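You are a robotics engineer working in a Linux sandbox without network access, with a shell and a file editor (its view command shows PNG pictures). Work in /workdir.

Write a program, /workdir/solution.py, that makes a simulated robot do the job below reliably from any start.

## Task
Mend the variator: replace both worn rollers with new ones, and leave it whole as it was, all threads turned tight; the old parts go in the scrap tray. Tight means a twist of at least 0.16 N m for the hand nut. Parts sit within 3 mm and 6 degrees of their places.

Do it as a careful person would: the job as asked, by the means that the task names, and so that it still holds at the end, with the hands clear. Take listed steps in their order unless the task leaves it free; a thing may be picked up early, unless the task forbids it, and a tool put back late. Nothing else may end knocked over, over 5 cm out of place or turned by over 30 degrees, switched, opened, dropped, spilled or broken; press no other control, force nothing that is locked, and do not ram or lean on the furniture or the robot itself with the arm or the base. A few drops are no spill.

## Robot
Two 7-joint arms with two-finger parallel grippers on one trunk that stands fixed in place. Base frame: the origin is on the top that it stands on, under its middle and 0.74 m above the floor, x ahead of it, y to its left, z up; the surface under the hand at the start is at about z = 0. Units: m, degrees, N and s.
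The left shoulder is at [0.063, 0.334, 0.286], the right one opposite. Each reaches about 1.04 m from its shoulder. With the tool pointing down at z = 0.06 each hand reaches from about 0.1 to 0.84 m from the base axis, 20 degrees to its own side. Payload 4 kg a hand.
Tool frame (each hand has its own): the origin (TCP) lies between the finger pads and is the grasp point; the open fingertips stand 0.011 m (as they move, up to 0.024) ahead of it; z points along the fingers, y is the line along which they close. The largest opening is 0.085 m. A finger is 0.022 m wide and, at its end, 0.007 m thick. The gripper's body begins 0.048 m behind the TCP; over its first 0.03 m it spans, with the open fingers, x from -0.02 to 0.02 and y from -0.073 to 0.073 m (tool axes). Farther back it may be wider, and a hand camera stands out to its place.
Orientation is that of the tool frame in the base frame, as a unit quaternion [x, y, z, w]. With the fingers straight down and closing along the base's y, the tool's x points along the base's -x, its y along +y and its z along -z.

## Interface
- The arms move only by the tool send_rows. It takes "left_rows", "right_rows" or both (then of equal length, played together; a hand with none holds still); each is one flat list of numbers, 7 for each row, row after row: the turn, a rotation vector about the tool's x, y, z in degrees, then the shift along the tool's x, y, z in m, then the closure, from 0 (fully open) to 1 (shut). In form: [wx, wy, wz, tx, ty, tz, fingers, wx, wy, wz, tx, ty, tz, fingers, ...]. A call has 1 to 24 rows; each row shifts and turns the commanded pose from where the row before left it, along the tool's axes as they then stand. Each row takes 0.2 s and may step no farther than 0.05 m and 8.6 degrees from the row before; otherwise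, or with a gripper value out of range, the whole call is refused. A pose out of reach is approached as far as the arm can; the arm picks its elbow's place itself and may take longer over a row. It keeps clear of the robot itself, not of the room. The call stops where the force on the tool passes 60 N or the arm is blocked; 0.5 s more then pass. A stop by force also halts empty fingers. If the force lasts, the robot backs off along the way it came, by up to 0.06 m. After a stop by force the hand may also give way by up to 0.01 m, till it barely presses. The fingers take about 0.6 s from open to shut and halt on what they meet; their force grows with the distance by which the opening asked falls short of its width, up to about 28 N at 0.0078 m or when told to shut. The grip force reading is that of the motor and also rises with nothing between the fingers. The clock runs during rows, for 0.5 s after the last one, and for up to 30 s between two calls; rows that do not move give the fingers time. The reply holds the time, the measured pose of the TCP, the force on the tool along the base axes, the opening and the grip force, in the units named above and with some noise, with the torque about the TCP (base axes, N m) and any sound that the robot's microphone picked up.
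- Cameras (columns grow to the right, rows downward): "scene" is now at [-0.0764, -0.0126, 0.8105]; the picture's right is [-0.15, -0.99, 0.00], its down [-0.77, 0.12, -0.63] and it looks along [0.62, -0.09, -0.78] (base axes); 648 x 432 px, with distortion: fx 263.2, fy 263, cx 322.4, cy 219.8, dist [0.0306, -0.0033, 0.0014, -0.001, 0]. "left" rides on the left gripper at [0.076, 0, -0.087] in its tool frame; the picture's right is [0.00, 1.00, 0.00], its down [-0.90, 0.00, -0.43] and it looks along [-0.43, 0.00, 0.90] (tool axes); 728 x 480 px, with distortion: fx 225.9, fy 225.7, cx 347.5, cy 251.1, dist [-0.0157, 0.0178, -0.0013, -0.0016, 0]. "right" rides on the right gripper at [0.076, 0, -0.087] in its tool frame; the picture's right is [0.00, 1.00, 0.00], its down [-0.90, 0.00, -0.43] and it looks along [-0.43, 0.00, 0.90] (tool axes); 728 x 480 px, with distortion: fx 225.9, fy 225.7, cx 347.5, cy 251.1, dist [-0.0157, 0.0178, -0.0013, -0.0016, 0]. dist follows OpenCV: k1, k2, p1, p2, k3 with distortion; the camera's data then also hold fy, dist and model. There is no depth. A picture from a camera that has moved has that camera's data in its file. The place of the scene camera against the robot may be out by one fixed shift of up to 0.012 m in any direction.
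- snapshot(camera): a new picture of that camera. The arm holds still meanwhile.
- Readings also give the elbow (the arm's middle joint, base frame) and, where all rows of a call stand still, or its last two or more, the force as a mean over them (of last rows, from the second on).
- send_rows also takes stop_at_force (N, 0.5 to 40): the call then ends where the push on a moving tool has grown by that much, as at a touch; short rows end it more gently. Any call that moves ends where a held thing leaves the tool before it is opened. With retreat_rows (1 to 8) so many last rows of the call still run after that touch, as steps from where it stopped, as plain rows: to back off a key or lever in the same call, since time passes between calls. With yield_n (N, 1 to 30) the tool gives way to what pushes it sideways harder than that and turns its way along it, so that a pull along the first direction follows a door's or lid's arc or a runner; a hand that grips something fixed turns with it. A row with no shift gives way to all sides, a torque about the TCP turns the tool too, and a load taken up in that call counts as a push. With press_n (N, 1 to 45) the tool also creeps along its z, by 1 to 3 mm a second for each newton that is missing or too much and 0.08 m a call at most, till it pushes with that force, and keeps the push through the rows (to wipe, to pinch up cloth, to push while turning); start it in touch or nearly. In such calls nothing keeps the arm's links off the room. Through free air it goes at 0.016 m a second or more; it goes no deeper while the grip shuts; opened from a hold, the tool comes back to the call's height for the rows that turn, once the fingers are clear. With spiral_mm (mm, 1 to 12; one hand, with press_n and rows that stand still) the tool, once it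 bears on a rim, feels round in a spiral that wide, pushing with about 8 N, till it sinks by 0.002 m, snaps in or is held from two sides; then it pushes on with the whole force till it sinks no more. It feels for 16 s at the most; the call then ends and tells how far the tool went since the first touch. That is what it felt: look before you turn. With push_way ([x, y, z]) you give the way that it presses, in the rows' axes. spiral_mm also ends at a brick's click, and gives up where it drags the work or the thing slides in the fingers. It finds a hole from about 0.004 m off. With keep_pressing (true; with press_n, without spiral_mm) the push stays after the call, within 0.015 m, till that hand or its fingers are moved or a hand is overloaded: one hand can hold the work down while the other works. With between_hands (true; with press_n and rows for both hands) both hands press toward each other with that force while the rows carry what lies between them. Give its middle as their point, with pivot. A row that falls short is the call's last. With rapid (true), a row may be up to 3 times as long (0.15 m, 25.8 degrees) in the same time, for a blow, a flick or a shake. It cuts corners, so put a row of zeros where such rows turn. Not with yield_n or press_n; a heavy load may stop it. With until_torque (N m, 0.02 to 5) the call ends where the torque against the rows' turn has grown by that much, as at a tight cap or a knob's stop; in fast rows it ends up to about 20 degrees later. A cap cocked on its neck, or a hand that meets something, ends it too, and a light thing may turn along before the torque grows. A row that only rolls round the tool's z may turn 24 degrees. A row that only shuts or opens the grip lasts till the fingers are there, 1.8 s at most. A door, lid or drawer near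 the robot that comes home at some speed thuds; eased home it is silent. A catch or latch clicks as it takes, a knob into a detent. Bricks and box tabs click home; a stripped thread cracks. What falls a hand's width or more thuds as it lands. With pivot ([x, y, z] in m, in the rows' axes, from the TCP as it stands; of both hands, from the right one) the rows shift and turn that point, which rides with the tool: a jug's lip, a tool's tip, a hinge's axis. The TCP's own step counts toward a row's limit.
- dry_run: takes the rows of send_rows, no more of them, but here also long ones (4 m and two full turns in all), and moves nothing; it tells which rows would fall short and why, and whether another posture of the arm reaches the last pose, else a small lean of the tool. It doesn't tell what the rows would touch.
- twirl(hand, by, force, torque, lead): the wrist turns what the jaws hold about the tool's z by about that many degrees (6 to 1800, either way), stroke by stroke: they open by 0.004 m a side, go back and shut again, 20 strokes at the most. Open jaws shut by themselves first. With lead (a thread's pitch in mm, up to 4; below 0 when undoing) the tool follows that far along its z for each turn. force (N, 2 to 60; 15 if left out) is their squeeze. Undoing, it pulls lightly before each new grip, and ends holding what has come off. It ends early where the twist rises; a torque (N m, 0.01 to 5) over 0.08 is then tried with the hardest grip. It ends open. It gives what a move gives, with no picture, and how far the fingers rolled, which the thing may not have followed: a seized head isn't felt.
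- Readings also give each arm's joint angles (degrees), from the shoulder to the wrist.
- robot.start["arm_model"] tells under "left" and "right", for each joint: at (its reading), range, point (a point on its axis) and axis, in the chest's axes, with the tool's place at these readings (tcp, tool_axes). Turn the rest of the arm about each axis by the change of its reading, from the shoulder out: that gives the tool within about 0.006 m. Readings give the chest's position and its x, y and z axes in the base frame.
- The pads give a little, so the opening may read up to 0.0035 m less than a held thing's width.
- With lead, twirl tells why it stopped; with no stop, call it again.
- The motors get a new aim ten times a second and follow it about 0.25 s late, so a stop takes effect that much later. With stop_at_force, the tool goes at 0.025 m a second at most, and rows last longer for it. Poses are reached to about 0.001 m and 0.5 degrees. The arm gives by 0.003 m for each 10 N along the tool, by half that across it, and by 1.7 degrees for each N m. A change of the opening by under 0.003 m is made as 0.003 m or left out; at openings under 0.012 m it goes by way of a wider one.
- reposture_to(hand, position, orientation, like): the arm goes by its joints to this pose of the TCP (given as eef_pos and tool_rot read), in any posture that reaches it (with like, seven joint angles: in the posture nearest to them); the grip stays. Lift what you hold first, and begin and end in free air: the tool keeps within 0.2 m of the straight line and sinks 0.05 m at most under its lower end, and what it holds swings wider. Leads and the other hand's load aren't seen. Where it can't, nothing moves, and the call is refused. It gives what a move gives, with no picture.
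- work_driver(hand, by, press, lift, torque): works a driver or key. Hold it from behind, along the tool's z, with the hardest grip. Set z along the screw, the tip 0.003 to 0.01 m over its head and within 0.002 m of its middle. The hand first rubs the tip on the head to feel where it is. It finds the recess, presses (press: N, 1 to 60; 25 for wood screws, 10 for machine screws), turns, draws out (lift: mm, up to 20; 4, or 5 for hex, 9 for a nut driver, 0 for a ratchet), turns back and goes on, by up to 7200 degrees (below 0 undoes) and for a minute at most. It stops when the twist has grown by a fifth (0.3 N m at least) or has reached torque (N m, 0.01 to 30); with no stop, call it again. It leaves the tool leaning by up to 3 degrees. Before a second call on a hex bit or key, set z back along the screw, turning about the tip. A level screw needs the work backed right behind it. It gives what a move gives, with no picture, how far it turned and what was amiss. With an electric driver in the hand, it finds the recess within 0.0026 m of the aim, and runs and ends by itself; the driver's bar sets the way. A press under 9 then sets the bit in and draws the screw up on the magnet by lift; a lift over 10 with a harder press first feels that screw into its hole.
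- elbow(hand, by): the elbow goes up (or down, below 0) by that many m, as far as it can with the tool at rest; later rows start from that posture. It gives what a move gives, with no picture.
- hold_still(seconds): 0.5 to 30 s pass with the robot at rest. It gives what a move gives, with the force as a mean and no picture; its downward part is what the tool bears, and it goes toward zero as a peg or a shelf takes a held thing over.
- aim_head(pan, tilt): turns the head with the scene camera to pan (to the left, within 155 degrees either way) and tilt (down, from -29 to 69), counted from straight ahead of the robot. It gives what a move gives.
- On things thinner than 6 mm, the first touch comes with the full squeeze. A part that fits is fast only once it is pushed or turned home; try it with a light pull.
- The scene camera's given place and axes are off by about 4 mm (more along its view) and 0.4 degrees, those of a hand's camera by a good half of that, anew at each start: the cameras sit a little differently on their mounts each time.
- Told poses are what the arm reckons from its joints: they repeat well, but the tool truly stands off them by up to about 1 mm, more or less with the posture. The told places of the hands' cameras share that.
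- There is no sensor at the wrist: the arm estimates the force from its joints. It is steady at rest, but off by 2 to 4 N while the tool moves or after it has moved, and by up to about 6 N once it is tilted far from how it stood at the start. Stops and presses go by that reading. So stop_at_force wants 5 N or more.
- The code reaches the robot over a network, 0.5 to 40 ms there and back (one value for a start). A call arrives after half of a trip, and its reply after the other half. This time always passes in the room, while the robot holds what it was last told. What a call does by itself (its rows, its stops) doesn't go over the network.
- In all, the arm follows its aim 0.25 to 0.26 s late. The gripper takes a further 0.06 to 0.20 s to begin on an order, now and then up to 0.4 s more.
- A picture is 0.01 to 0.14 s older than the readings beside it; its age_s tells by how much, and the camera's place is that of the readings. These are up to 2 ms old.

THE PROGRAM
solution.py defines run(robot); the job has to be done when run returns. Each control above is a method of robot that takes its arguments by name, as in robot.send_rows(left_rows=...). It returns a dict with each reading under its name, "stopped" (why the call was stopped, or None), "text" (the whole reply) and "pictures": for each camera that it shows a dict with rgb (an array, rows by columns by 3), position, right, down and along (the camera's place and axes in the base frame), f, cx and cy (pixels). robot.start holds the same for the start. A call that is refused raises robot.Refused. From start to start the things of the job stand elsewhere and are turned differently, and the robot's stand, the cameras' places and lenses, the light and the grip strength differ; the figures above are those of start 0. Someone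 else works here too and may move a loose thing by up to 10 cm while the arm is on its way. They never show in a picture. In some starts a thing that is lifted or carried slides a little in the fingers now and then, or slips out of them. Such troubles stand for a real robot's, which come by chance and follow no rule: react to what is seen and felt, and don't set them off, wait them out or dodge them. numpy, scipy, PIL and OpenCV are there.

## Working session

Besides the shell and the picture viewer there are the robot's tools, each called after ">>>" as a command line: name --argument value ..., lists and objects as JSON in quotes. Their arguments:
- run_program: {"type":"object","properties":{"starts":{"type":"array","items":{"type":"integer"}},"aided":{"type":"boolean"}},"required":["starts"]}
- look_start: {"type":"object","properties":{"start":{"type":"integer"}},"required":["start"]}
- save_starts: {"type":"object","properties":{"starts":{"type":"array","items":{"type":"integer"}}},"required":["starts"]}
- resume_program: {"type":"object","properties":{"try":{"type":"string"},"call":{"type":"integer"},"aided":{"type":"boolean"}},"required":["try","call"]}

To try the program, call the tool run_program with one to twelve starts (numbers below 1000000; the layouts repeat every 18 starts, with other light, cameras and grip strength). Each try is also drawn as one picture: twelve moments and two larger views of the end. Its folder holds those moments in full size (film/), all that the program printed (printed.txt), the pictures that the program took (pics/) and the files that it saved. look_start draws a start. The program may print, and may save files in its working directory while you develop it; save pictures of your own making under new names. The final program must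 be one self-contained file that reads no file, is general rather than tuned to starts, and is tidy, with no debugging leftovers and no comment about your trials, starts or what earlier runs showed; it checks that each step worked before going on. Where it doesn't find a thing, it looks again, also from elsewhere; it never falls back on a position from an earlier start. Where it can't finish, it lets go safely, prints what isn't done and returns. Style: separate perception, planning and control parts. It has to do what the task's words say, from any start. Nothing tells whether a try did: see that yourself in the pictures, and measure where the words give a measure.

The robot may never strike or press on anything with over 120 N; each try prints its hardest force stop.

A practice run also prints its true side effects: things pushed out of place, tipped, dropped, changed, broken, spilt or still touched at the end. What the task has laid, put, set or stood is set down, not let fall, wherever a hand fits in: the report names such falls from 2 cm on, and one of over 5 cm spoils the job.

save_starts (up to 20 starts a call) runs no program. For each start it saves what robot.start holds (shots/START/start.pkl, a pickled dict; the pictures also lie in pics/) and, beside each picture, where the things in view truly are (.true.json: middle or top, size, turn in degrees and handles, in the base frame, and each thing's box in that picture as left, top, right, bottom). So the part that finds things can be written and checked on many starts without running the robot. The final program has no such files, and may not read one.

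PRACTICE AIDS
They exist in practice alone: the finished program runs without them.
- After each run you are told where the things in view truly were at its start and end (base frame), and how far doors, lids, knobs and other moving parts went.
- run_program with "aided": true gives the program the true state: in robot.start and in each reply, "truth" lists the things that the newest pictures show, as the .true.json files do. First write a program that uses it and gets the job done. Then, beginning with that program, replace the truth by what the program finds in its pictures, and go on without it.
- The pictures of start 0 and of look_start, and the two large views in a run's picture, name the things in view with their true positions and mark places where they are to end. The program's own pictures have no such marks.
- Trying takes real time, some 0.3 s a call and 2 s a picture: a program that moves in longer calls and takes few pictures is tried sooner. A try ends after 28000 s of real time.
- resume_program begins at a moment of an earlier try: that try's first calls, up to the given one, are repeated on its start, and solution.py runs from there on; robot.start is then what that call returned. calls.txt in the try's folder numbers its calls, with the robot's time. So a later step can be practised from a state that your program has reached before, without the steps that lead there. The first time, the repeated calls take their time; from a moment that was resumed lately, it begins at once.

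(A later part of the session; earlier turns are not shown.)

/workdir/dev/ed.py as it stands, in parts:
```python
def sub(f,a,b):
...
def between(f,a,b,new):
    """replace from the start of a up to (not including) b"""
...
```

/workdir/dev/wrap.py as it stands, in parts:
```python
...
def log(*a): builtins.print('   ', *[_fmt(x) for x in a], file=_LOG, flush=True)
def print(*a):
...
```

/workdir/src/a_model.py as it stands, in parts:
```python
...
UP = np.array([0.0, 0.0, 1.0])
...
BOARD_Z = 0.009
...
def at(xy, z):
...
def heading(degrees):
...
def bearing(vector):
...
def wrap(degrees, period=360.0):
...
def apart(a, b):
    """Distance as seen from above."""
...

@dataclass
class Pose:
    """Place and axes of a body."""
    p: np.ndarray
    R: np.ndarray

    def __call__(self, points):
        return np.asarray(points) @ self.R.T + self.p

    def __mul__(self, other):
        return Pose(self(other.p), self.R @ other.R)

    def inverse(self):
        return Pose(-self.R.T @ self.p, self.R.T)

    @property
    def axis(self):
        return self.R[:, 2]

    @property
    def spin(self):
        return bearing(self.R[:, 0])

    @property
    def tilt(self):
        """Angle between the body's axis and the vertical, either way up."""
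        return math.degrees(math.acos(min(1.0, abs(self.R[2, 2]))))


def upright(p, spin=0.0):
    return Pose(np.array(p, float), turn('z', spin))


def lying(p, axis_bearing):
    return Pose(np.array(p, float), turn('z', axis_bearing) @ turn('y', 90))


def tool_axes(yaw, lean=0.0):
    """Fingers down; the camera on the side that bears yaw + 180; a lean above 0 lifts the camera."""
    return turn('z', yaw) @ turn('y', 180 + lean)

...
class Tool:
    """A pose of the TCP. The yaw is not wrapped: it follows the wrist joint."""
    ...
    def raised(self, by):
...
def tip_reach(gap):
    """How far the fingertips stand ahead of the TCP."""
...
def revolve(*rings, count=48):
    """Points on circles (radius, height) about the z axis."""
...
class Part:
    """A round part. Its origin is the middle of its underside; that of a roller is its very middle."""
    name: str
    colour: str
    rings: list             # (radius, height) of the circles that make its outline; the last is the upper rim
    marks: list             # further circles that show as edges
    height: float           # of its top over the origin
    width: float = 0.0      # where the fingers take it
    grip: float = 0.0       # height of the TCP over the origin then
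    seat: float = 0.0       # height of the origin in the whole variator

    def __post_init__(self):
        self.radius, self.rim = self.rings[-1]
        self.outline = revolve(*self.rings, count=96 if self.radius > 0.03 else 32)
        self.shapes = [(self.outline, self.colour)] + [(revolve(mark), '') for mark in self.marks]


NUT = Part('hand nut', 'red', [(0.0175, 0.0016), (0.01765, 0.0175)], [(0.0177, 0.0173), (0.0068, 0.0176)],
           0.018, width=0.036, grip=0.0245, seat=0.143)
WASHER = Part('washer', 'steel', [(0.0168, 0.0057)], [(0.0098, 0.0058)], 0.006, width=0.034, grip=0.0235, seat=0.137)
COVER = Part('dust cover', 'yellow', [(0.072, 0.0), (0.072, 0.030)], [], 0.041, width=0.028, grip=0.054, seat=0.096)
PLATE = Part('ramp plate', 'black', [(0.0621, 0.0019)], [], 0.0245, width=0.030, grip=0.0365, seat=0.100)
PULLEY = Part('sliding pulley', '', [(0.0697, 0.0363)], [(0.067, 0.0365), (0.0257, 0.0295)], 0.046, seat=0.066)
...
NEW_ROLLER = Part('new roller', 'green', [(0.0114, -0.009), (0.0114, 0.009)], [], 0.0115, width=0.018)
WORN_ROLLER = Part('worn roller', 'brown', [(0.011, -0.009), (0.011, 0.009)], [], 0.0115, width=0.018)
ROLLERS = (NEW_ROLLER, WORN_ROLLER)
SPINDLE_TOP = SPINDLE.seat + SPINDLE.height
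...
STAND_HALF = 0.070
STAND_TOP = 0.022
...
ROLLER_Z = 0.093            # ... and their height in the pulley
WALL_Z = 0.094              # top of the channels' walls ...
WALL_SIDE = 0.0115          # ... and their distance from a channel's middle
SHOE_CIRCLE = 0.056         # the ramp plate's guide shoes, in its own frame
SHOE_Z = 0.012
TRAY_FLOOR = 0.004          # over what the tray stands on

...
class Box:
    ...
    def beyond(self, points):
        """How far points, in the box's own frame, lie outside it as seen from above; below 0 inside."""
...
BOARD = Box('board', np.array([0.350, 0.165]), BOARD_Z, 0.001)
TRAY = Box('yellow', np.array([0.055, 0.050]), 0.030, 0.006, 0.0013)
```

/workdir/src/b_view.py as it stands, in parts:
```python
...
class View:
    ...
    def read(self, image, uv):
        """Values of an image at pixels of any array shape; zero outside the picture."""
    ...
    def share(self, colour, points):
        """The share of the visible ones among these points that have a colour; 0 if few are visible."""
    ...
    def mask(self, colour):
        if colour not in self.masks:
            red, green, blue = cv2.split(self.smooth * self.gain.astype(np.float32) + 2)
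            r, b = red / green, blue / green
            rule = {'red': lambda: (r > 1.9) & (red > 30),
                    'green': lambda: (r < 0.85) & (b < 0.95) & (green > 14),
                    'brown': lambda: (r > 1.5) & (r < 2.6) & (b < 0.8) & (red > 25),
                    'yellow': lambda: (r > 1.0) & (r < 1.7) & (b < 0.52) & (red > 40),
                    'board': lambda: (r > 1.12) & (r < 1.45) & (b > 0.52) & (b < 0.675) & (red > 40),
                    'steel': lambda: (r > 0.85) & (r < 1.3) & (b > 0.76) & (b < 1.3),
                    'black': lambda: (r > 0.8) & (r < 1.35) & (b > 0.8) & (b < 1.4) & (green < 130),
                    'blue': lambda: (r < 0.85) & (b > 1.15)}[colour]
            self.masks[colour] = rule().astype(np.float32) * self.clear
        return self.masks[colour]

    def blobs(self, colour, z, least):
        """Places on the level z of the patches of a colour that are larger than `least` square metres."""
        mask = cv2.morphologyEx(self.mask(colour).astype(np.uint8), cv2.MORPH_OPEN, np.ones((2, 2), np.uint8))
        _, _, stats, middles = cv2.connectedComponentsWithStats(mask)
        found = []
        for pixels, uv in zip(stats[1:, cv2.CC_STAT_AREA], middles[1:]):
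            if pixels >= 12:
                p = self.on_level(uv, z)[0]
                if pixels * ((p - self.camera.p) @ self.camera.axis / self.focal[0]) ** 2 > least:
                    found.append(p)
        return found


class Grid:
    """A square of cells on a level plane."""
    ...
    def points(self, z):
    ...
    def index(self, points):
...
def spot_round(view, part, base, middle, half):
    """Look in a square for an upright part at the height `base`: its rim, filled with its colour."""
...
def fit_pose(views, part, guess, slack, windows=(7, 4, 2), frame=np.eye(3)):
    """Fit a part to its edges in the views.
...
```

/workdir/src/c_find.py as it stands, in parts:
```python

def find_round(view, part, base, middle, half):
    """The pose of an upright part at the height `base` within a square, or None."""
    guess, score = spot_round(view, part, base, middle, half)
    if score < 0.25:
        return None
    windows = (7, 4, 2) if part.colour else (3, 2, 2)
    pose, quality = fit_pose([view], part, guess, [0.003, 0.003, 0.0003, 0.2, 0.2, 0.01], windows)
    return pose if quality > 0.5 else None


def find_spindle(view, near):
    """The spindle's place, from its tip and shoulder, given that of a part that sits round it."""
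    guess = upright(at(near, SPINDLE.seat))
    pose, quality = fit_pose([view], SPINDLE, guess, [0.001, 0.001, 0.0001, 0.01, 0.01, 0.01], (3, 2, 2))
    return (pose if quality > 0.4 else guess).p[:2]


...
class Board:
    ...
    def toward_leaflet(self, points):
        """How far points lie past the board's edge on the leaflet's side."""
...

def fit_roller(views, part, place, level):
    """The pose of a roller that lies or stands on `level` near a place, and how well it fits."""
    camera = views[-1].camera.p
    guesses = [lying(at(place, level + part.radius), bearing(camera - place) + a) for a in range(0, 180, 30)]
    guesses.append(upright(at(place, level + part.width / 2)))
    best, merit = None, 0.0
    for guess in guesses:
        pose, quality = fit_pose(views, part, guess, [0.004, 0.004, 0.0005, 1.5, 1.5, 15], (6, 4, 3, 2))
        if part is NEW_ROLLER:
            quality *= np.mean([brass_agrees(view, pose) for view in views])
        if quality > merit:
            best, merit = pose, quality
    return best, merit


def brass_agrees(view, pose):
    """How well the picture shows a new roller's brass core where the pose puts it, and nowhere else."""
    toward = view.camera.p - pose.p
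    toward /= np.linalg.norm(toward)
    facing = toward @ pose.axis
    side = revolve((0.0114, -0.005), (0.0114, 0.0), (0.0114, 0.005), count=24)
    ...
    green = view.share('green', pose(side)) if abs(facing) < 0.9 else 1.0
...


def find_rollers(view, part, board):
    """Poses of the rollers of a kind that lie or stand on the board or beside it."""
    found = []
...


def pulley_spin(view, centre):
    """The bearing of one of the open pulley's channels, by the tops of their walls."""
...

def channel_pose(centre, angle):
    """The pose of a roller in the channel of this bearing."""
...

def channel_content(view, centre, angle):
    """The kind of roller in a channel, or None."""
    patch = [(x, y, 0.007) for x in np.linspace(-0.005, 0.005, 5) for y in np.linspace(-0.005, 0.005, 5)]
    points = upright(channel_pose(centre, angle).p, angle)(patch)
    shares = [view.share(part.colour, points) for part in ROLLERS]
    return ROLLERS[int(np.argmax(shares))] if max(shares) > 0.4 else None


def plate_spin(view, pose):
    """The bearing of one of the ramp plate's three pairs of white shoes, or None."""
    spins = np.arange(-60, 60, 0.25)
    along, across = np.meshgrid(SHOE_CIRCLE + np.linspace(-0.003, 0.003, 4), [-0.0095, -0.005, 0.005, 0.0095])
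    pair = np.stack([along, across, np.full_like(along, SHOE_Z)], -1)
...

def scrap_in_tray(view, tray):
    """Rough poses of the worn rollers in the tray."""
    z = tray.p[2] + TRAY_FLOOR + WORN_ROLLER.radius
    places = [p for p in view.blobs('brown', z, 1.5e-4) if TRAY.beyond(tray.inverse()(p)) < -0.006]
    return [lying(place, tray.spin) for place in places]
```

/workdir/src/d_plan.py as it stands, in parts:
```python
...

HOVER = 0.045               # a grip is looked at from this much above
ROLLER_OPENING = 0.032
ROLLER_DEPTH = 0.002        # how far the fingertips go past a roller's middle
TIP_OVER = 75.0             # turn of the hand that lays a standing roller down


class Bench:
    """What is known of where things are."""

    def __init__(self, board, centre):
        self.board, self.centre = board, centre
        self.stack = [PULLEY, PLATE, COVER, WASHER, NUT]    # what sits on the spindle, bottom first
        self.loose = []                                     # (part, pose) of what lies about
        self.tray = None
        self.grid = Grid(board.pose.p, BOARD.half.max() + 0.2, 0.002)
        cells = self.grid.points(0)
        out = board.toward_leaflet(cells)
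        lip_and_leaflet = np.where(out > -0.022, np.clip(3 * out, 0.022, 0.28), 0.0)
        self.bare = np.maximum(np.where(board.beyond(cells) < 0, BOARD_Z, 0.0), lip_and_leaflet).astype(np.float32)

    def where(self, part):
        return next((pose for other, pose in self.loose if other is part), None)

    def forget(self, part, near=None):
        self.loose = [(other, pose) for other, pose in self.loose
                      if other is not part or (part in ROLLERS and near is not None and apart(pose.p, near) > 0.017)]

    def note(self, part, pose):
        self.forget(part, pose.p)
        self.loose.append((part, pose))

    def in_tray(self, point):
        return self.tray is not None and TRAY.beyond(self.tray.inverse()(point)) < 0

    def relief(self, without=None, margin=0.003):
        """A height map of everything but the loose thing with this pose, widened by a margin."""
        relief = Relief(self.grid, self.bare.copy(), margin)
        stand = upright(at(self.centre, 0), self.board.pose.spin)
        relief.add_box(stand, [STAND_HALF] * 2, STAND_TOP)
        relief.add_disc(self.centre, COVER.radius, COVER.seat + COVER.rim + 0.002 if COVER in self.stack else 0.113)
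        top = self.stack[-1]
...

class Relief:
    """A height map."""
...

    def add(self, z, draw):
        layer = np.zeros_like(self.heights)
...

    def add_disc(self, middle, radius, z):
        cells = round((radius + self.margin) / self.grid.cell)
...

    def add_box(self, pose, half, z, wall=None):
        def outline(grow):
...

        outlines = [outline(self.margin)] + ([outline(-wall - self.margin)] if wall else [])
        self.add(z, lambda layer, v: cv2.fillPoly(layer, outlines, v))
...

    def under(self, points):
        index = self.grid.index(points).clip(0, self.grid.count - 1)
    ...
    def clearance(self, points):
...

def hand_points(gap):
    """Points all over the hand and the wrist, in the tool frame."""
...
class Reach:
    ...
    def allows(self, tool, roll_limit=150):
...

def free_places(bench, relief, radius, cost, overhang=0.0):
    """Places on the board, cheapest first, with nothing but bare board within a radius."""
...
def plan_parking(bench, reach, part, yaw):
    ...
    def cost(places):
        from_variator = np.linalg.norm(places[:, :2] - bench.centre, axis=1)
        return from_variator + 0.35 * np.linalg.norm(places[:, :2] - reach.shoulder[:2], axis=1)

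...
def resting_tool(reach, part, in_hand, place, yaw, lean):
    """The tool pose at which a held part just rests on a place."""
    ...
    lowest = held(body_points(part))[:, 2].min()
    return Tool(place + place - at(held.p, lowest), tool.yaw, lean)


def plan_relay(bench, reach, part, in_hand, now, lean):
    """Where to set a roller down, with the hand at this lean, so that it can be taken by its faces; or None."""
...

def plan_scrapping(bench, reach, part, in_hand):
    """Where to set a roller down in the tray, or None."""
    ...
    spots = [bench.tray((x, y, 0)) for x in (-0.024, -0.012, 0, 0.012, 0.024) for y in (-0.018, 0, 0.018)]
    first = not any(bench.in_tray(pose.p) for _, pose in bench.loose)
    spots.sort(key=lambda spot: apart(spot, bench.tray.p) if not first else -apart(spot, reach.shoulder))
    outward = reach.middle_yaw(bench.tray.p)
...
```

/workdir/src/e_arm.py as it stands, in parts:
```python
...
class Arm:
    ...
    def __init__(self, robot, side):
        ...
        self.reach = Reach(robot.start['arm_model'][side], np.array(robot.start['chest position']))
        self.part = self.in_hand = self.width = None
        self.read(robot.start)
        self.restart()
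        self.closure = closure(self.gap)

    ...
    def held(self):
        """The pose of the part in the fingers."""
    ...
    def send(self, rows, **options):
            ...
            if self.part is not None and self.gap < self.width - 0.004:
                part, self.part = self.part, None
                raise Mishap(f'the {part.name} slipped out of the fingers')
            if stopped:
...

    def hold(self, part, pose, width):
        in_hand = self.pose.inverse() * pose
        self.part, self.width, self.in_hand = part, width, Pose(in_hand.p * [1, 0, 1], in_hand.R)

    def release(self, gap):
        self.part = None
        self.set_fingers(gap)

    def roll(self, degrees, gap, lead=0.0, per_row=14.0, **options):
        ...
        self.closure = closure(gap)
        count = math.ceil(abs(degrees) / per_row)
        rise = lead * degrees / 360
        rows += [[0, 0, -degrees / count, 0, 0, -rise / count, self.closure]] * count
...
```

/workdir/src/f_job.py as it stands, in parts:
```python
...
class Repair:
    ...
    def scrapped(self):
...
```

View /workdir/v.png

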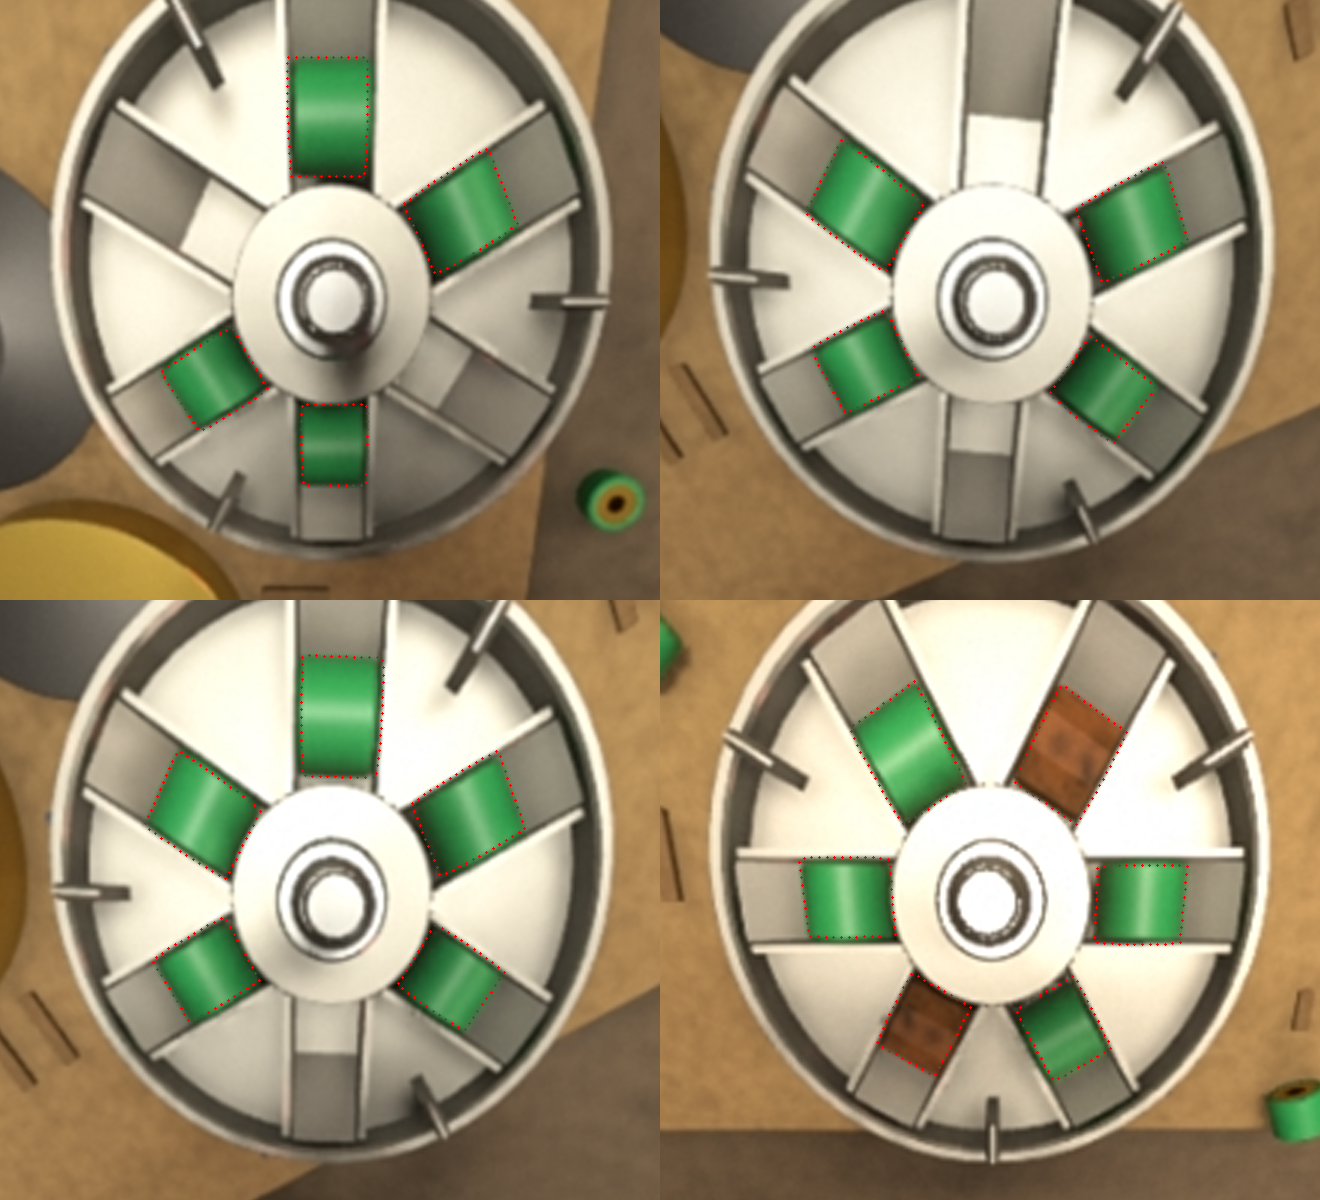

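```bash
cd /workdir; cp -r src dev/src_017; cat dev/ed.py; cat > /tmp/e.py <<'E'
exec(open('dev/ed.py').read())
# ---------------- model
sub('a', """    seat: float = 0.0       # height of the origin in the whole variator
""", """    seat: float = 0.0       # height of the origin in the whole variator
    middle: float = 0.0     # height of its very middle over the origin, for one that can roll
""")
sub('a', "0.018, width=0.036, grip=0.0245, seat=0.143)", "0.018, width=0.036, grip=0.0245, seat=0.143, middle=0.009)")
sub('a', """WALL_SIDE = 0.0115          # ... and their distance from a channel's middle
""", """WALL_SIDE = 0.0115          # ... and their distance from a channel's middle
POST_CIRCLE = 0.061         # the pulley's three guide posts ...
POST_Z = 0.112              # ... and their top
""")
# ---------------- view
sub('b', """            rule = {'red': lambda: (r > 1.9) & (red > 30),""",
"""            glare = self.smooth > 238
            rule = {'red': lambda: (r > 1.9) & (red > 30) | glare[..., 0] & (r > 1.25) & (b > 0.78),""")
sub('b', """(b < 0.52) & (red > 40),
                    'board'""", """(b < 0.52) & (red > 40) | glare[..., 1] & (b < 0.85),
                    'board'""")
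sub('b', '''"""Places on the level z of the patches of a colour that are larger than `least` square metres."""''',
 '''"""Place on the level z and area of each patch of a colour that is larger than `least` square metres."""''')
sub('b', """                if pixels * ((p - self.camera.p) @ self.camera.axis / self.focal[0]) ** 2 > least:
                    found.append(p)
""", """                sight = p - self.camera.p
                area = pixels * (sight @ self.camera.axis) ** 3 / np.linalg.norm(sight) / self.focal[0] ** 2
                if area > least:
                    found.append((p, area))
""")
# ---------------- find
between('c', "def find_round(", "def find_spindle(", '''def fit_flat(view, part, base, middle, half):
    """The best pose of an upright part at the height `base` within a square, and how well it fits."""
    guess, score = spot_round(view, part, base, middle, half)
    if score < 0.25:
        return guess, 0.0
    return fit_pose([view], part, guess, [0.003, 0.003, 0.0003, 0.2, 0.2, 0.01], (7, 4, 2) if part.colour else (3, 2, 2))


def find_seated(view, part, middle, half):
    """The pose of a part that sits on the spindle, within a square, or None."""
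    pose, quality = fit_flat(view, part, part.seat, middle, half)
    return pose if quality > 0.5 else None


''')
between('c', "def fit_roller(", "def brass_agrees(", '''def fit_rolling(view, part, place, level):
    """The pose of a roller or the nut that lies or stands on `level` near a place, and how well it fits."""
    toward = bearing(view.camera.p - place)
    guesses = [lying(at(place, level + part.radius) - part.middle * heading(toward + a), toward + a) for a in range(-75, 90, 30)]
    if part in ROLLERS:
        guesses.append(upright(at(place, level + part.width / 2)))
    slack = [0.004, 0.004, 0.0005, 1.5, 1.5, 15] if level <= BOARD_Z + 0.001 else [0.004, 0.004, 0.004, 8, 8, 15]
    fits = [fit_pose([view], part, guess, slack, (6, 4, 3, 2)) for guess in guesses]
    if part is NEW_ROLLER:
        fits = [(pose, quality * brass_agrees(view, pose)) for pose, quality in fits]
    return max(fits, key=lambda fit: fit[1])


''')
between('c', "def find_rollers(", "def pulley_spin(", '''def fit_blobs(view, part, ground, middle, half):
    """For each patch of a part's colour within a square: the best pose of such a part on the ground, and its merit."""
    camera, found = view.camera.p, []
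    for place, _ in view.blobs(part.colour, BOARD_Z + part.radius, 7e-5):
        heights = np.arange(min(0.18, camera[2] - 0.04), 0, -0.002)
        ray = camera + np.outer((heights - camera[2]) / (place[2] - camera[2]), place - camera)
        over = heights - part.radius - ground(ray)
        rests = ray[1:][(over[:-1] > 0) & (over[1:] <= 0) & (over[1:] > -0.003)]
        fits = [fit_rolling(view, part, p, float(ground(p))) for p in rests if np.abs(p - at(middle, p[2])).max() < half]
        found += sorted(fits, key=lambda fit: fit[1])[-1:]
    return found


def fit_tilted(view, part, ground, middle, half):
    """Poses, with their merits, of a round part that leans on something or lies on top of it."""
    levels = [level for level in (0.005, 0.015, 0.03, 0.05, 0.075, 0.1, 0.126, 0.14, 0.155) if level < view.camera.p[2] - 0.08]
    spotted = sorted((spot_round(view, part, level, middle, half) for level in levels), key=lambda spot: -spot[1])
    windows = (16, 11, 7, 4, 3, 2) if part.radius > 0.03 else (7, 5, 4, 3, 2)
    fits = [fit_pose([view], part, guess, [0.008, 0.008, 0.01, 8, 8, 0.01], windows) for guess, score in spotted[:4] if score > 0.1]
    return [(pose, quality - 0.1) for pose, quality in fits
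            if abs((pose(part.outline)[:, 2] - ground(pose(part.outline))).min()) < 0.03]


def find_loose(view, part, ground, middle, half):
    """Poses of the parts of a kind that lie about within a square. `ground` gives the height under points."""
    if part in ROLLERS:
        return [pose for pose, merit in fit_blobs(view, part, ground, middle, half) if merit > 0.5]
    fits = []
    for level in (BOARD_Z, 0.0):
        pose, quality = fit_flat(view, part, level, middle, half)
        if abs(ground(pose.p) - level) < 0.001:
            if quality > 0.75:
                return [pose]
            fits.append((pose, quality))
    fits += fit_tilted(view, part, ground, middle, half)
    if part is NUT:
        fits += fit_blobs(view, part, ground, middle, half)
    log('loose', part.name, fits)  # DEV
    return [pose for pose, merit in sorted(fits, key=lambda fit: fit[1])[-1:] if merit > 0.5]


''')
between('c', "def channel_content(", "def plate_spin(", '''def channel_content(view, centre, angle):
    """The kind of roller that lies properly in a channel, between its walls, or None."""
    roller = upright(channel_pose(centre, angle).p, angle)
    back = roller([(x, y, 0.007) for x in np.linspace(-0.006, 0.006, 5) for y in np.linspace(-0.006, 0.006, 5)])
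    walls = [roller([(x, y, 0.001) for x in np.linspace(-0.006, 0.006, 5)]) for y in (-0.0125, 0.0125)]
    for part in ROLLERS:
        if view.share(part.colour, back) > 0.6 and max(view.share(part.colour, wall) for wall in walls) < 0.5:
            return part
    return None


''')
between('c', "def scrap_in_tray(", None, '''def scrap_in_tray(view, tray):
    """Rough poses of the worn rollers in the tray; two that touch make one patch of double size."""
    found = []
    for place, area in view.blobs('brown', tray.p[2] + TRAY_FLOOR + WORN_ROLLER.radius, 1.2e-4):
        if TRAY.beyond(tray.inverse()(place)) < -0.006:
            log('scrap area', area * 1e6)  # DEV
            found += [lying(place + shift * heading(tray.spin), tray.spin) for shift in ((0,) if area < 6.5e-4 else (-0.01, 0.01))]
    return found
''')
E
python /tmp/e.py
```

```text
def sub(f,a,b):
    f='/workdir/src/'+[x for x in __import__('os').listdir('/workdir/src') if x.startswith(f+'_')][0]
    s=open(f).read(); assert s.count(a)==1,(f,a,s.count(a)); open(f,'w').write(s.replace(a,b))
def between(f,a,b,new):
    """replace from the start of a up to (not including) b"""
    f='/workdir/src/'+[x for x in __import__('os').listdir('/workdir/src') if x.startswith(f+'_')][0]
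    s=open(f).read(); assert s.count(a)==1,(f,a,s.count(a)); i=s.index(a); j=s.index(b,i+1) if b else len(s); open(f,'w').write(s[:i]+new+s[j:])
```

```bash
cd /workdir; cat > /tmp/e.py <<'E'
exec(open('dev/ed.py').read())
between('d', "HOVER = 0.045", "class Relief:", '''HOVER = 0.045               # a grip is looked at from this much above
ROLLER_OPENING = 0.032
RELAY = 100                 # cost of a grip after which the part has to be set down and taken anew
LEANS = (0, 14, -14, 27, -27)


class Bench:
    """What is known of where things are."""

    def __init__(self, board, centre):
        self.board, self.centre = board, centre
        self.stack = [PULLEY, PLATE, COVER, WASHER, NUT]    # what sits on the spindle, bottom first
        self.nut_base = NUT.seat                            # how high the nut is on its thread
        self.pulley = centre                                # the pulley's middle; it has some play
        self.posts = None                                   # bearing of one of its guide posts
        self.channels = []                                  # (bearing, kind of roller or None)
        self.loose = []                                     # (part, pose) of what lies about
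        self.tray = None
        self.grid = Grid(board.pose.p, BOARD.half.max() + 0.2, 0.002)
        cells = self.grid.points(0)
        out = board.toward_leaflet(cells)
        lip_and_leaflet = np.where(out > -0.022, np.clip(3 * out, 0.022, 0.28), 0.0)
        self.bare = np.maximum(np.where(board.beyond(cells) < 0, BOARD_Z, 0.0), lip_and_leaflet).astype(np.float32)

    def seated(self, part):
        """The pose that a part has on the spindle."""
        return upright(at(self.centre, self.nut_base if part is NUT else part.seat))

    def rollers_in_place(self):
        return [(part, channel_pose(self.pulley, angle)) for angle, part in self.channels if part is not None]

    def known(self, part):
        """Poses of the loose parts of a kind, but for those that are scrapped."""
        return [pose for other, pose in self.loose if other is part and not (part is WORN_ROLLER and self.in_tray(pose.p))]

    def forget(self, part, near):
        self.loose = [(other, pose) for other, pose in self.loose
                      if other is not part or (part in ROLLERS and apart(pose.p, near) > 0.017)]

    def note(self, part, pose):
        self.forget(part, pose.p)
        self.loose.append((part, pose))

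    def in_tray(self, point):
        return self.tray is not None and TRAY.beyond(self.tray.inverse()(point)) < 0

    def on_variator(self, point):
        return apart(point, self.centre) < COVER.radius

    def relief(self, without=None, margin=0.003):
        """A height map, widened by a margin, of everything but the loose things of this kind or with this pose."""
        relief = Relief(self.grid, self.bare.copy(), margin)
        relief.add_box(upright(at(self.centre, 0), self.board.pose.spin), [STAND_HALF] * 2, STAND_TOP)
        relief.add_disc(self.centre, 0.009, SPINDLE_TOP)
        for part in self.stack:
            if part is PULLEY:
                self.add_pulley(relief)
            else:
                relief.add_part(part, self.seated(part))
        if self.tray is not None:
            relief.add_box(self.tray, TRAY.half, self.tray.p[2] + TRAY_FLOOR)
            relief.add_box(self.tray, TRAY.half, self.tray.p[2] + TRAY.height, wall=0.003)
        for part, pose in self.loose:
            if pose is not without and part is not without:
                relief.add_part(part, pose)
        return relief

    def add_pulley(self, relief):
        relief.add_disc(self.pulley, COVER.radius, WALL_Z)
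        relief.add_disc(self.pulley, COVER.radius, PULLEY.seat + PULLEY.rim, wall=0.005)
        relief.add_disc(self.pulley, 0.013, PULLEY.seat + PULLEY.height)
        for angle in () if self.posts is None else self.posts + np.arange(0, 360, 120):
            relief.add_box(upright(at(self.pulley, 0) + POST_CIRCLE * heading(angle), angle), [0.007, 0.002], POST_Z)
        for part, pose in self.rollers_in_place():
            relief.add_box(upright(pose.p, bearing(pose.axis)), [part.width / 2, 0.009], ROLLER_Z + part.radius)


''')
between('d', "    def add_disc(self, middle, radius, z):", "    def add_box(", '''    def add_disc(self, middle, radius, z, wall=None):
        def outline(grow):
            return self.grid.index(at(middle, 0) + revolve((radius + grow, 0), count=40))

        self.add(z, outline, wall)

''')
between('d', "    def add(self, z, draw):", "    def add_disc(", '''    def add(self, z, outline, wall):
        """Raise the map to z inside an outline, or only along it if the thickness of a wall is given."""
        layer = np.zeros_like(self.heights)
        cv2.fillPoly(layer, [outline(self.margin)] + ([outline(-wall - self.margin)] if wall else []), float(z))
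        np.maximum(self.heights, layer, out=self.heights)

''')
between('d', "        outlines = [outline(self.margin)] +", "    def under(", '''        self.add(z, outline, wall)

    def add_part(self, part, pose):
        top = pose(part.outline)[:, 2].max()
        if part in ROLLERS:
            self.add_disc(pose.p, 0.0135, top)
        else:
            self.add_disc(pose((0, 0, part.middle)), part.radius, top + (0.012 if part is PLATE else 0.0))
            self.add_disc(pose.p, part.width / 2, pose.p[2] + part.height)

''')
between('d', "@dataclass\nclass Grip:", "def free_places(", '''@dataclass
class Grip:
    tool: Tool
    opening: float
    width: float
    cost: float


def usable(reach, relief, body, tool, least):
    return (reach.allows(tool) and reach.allows(tool.raised(HOVER))
            and relief.clearance(tool.pose(body)) >= least)


def flat_grips(part, pose, yaw):
    """Ways to take a round part that lies about flat: (cost, yaw, lean, width, place of the fingertips)."""
    axis = pose.axis if pose.tilt > 5 else UP
    ways = [(0 if pose.tilt <= 5 and not lean else RELAY + abs(lean), yaw + change, lean)
            for change in range(-180, 180, 15) for lean in LEANS]
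    if pose.tilt > 5:
        ways += [(0, bearing(axis), pose.tilt), (0, bearing(axis) + 180, -pose.tilt)]
    for cost, way, lean in ways:
        slant = np.linalg.norm(np.cross(axis, tool_axes(way, lean)[:, 2]))
        yield cost, way, lean, part.width, pose.p + axis * (max(part.grip - tip_reach(part.width), 0.001) + 0.011 * slant)


def rolling_grips(part, pose, yaw):
    """Likewise for a roller, or for the nut on its side.

    A roller that lies is best taken by its faces. What has to be tipped over is taken by its
    sides, with the hand leaning as far as it can. In a tight place only the top is taken.
    """
    along, across = bearing(pose.axis), min(2 * part.radius, NUT.width)
    if pose.tilt < 45:
        ways = [(cost, yaw + change, lean, across, (0.003, -0.005))
                for change in range(-180, 180, 20) for lean, cost in ((LEANS[-1], RELAY), (0, 2 * RELAY))]
    elif part is NUT:
        ways = [(RELAY if lean == LEANS[-1] else 2 * RELAY, along + side, lean, across, (0.005,)) for side in (0, 180) for lean in LEANS]
    else:
        ways = [(abs(lean), along + side, lean, part.width, (0.002, -0.003)) for side in (90, -90) for lean in LEANS]
        ways += [(RELAY + abs(lean), along + side, lean, across, (0.005,)) for side in (0, 180) for lean in LEANS]
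    for cost, way, lean, width, depths in ways:
        for depth in depths:
            yield cost + 40 * (depth < 0), way, lean, width, pose((0, 0, part.middle)) + depth * tool_axes(way, lean)[:, 2]


def plan_grip(bench, reach, part, pose, yaw):
    """The best grip on a loose part, with about this yaw if it can be; or None."""
    rolls = part in ROLLERS or pose.tilt > 45
    ways = []
    for cost, way, lean, width, tips in (rolling_grips if rolls else flat_grips)(part, pose, yaw):
        tool = reach.tool(tips - tip_reach(width) * tool_axes(way, lean)[:, 2], way, lean)
        ways.append((cost + abs(tool.yaw - yaw) / 20, tool, width))
    ways.sort(key=lambda way: way[0])
    for margin, play in ((0.003, 0.014), (0.001, 0.008)):
        relief = bench.relief(pose, margin)
        for cost, tool, width in ways:
            if usable(reach, relief, hand_points(width + play), tool, 0.0005 if rolls else -0.002):
                return Grip(tool, width + play, width, cost)
    return None


def tipped(in_hand):
    """By how many degrees the tool has to lean for a held part's axis to be vertical."""
    return wrap(math.degrees(math.atan2(in_hand.axis[0], -in_hand.axis[2])), 180)


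def held_well(part, in_hand):
    """Whether a part can go into the variator as it is held."""
    return abs(in_hand.axis[1]) > 0.9 if part in ROLLERS else abs(tipped(in_hand)) < (4 if part is NUT else 35)


def resting_lean(part, in_hand, lean):
    """The lean that lays a held roller on its side, or another part flat; the present one if there is none."""
    if part in ROLLERS and held_well(part, in_hand):
        return 0.0
    wanted = wrap(tipped(in_hand) + 90 * (part in ROLLERS), 180)
    return min(wanted, 50.0) if -35 < wanted < 72 else lean


''')
sub('d', "def hand_points(gap):", "@functools.lru_cache(32)\ndef hand_points(gap):")
sub('d', """        from_variator = np.linalg.norm(places[:, :2] - bench.centre, axis=1)
        return from_variator + 0.35""", """        from_variator = np.linalg.norm(places[:, :2] - bench.centre, axis=1)
        return np.abs(from_variator - 0.175) + 0.35""")
between('d', "def plan_relay(", "def plan_scrapping(", '''def plan_relay(bench, reach, part, in_hand, now):
    """Where and how to set a roller or the nut down so that it can be taken better; or None."""
    relief, body = bench.relief(), hand_points(2 * part.radius + 0.014)
    lean = resting_lean(part, in_hand, now.lean)
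    for room in (0.03, 0.014):
        places = free_places(bench, relief, part.radius + room, lambda p: np.linalg.norm(p[:, :2] - now.p[:2], axis=1))
        for place in places[:2400:13]:
            if apart(place, bench.centre) < 0.14:
                continue
            for change in sorted(range(-180, 180, 30), key=abs):
                tool = resting_tool(reach, part, in_hand, place, now.yaw + change, lean)
                if usable(reach, relief, body, tool.raised(0.003), 0):
                    rest = come_to_rest(part, tool.pose * in_hand, BOARD_Z)
                    after = reach.tool(rest.p + 0.024 * UP, bearing(rest.axis) + 90 if rest.tilt > 45 else now.yaw)
                    if any(usable(reach, relief, body, reach.tool(after.p, after.yaw + a), 0) for a in (0, 180)):
                        return tool
    return None


def come_to_rest(part, pose, level):
    """The pose that a part settles in when it is let go on a level."""
    middle = pose((0, 0, part.middle))
    if pose.tilt > 45:
        return lying(at(middle, level + part.radius) - part.middle * heading(bearing(pose.axis)), bearing(pose.axis))
    return upright(at(middle, level + (part.width / 2 if part in ROLLERS else 0.0)), pose.spin)


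''')
sub('d', """    return Tool(place + place - at(held.p, lowest), tool.yaw, lean)""",
"""    return Tool(place + place - at(held((0, 0, part.middle)), lowest), tool.yaw, lean)""")
sub('d', "    first = not any(bench.in_tray(pose.p) for _, pose in bench.loose)\n    spots.sort(key=lambda spot: apart(spot, bench.tray.p) if not first else -apart(spot, reach.shoulder))",
"    first = not any(bench.in_tray(pose.p) for _, pose in bench.loose)\n    spots.sort(key=lambda spot: -apart(spot, reach.shoulder) if first else apart(spot, bench.tray.p))")
# ---------------- arm
sub('e', """        self.part = self.in_hand = self.width = None
        self.read(robot.start)
""", """        self.part = self.in_hand = self.width = None
        self.read(robot.start)
        self.lost_at = self.pose.p      # where a part last slipped out
""")
sub('e', "                part, self.part = self.part, None\n", "                part, self.part, self.lost_at = self.part, None, self.pose.p\n")
between('e', "    def hold(self, part, pose, width):", "    def release(", '''    def hold(self, part, pose, width):
        """Note a part as held; the fingers centre it and set its axis along or square to their closing line."""
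        in_hand = self.pose.inverse() * pose
        axis = in_hand.axis * ([0, 1, 0] if abs(in_hand.axis[1]) > 0.7 else [1, 0, 1])
        squared = Rot.from_rotvec(np.cross(in_hand.axis, axis / np.linalg.norm(axis))).as_matrix() @ in_hand.R
        self.part, self.width, self.in_hand = part, width, Pose(in_hand.p * [1, 0, 1], squared)

''')
sub('e', "        count = math.ceil(abs(degrees) / per_row)\n", "        count = max(1, math.ceil(abs(degrees) / per_row))\n")
E
python /tmp/e.py; python - <<'E'
exec(open('/workdir/dev/t1.py').read())
# sign check of tipped(): the lean it gives must make the axis vertical
for lean in (-27,14,40):
    t=Tool(np.zeros(3),-70,lean); ih=t.pose.inverse()*upright([0,0,-0.02],33)
    print(lean,tipped(ih), resting_lean(WASHER,ih,0), resting_lean(NEW_ROLLER,ih,lean))
t=Tool(np.zeros(3),-70,-27)
for b in (-70,110):
    ih=t.pose.inverse()*lying([0,0,-0.02],b); print(tipped(ih),resting_lean(NUT,ih,-27),resting_lean(NEW_ROLLER,ih,0))
E
```

```text
-27 -27.000000000000014 -27.000000000000014 50.0
14 13.999999999999986 13.999999999999986 14
40 40.0 40.0 40
63.0 50.0 -27.0
62.99999999999997 50.0 -27.00000000000003
```

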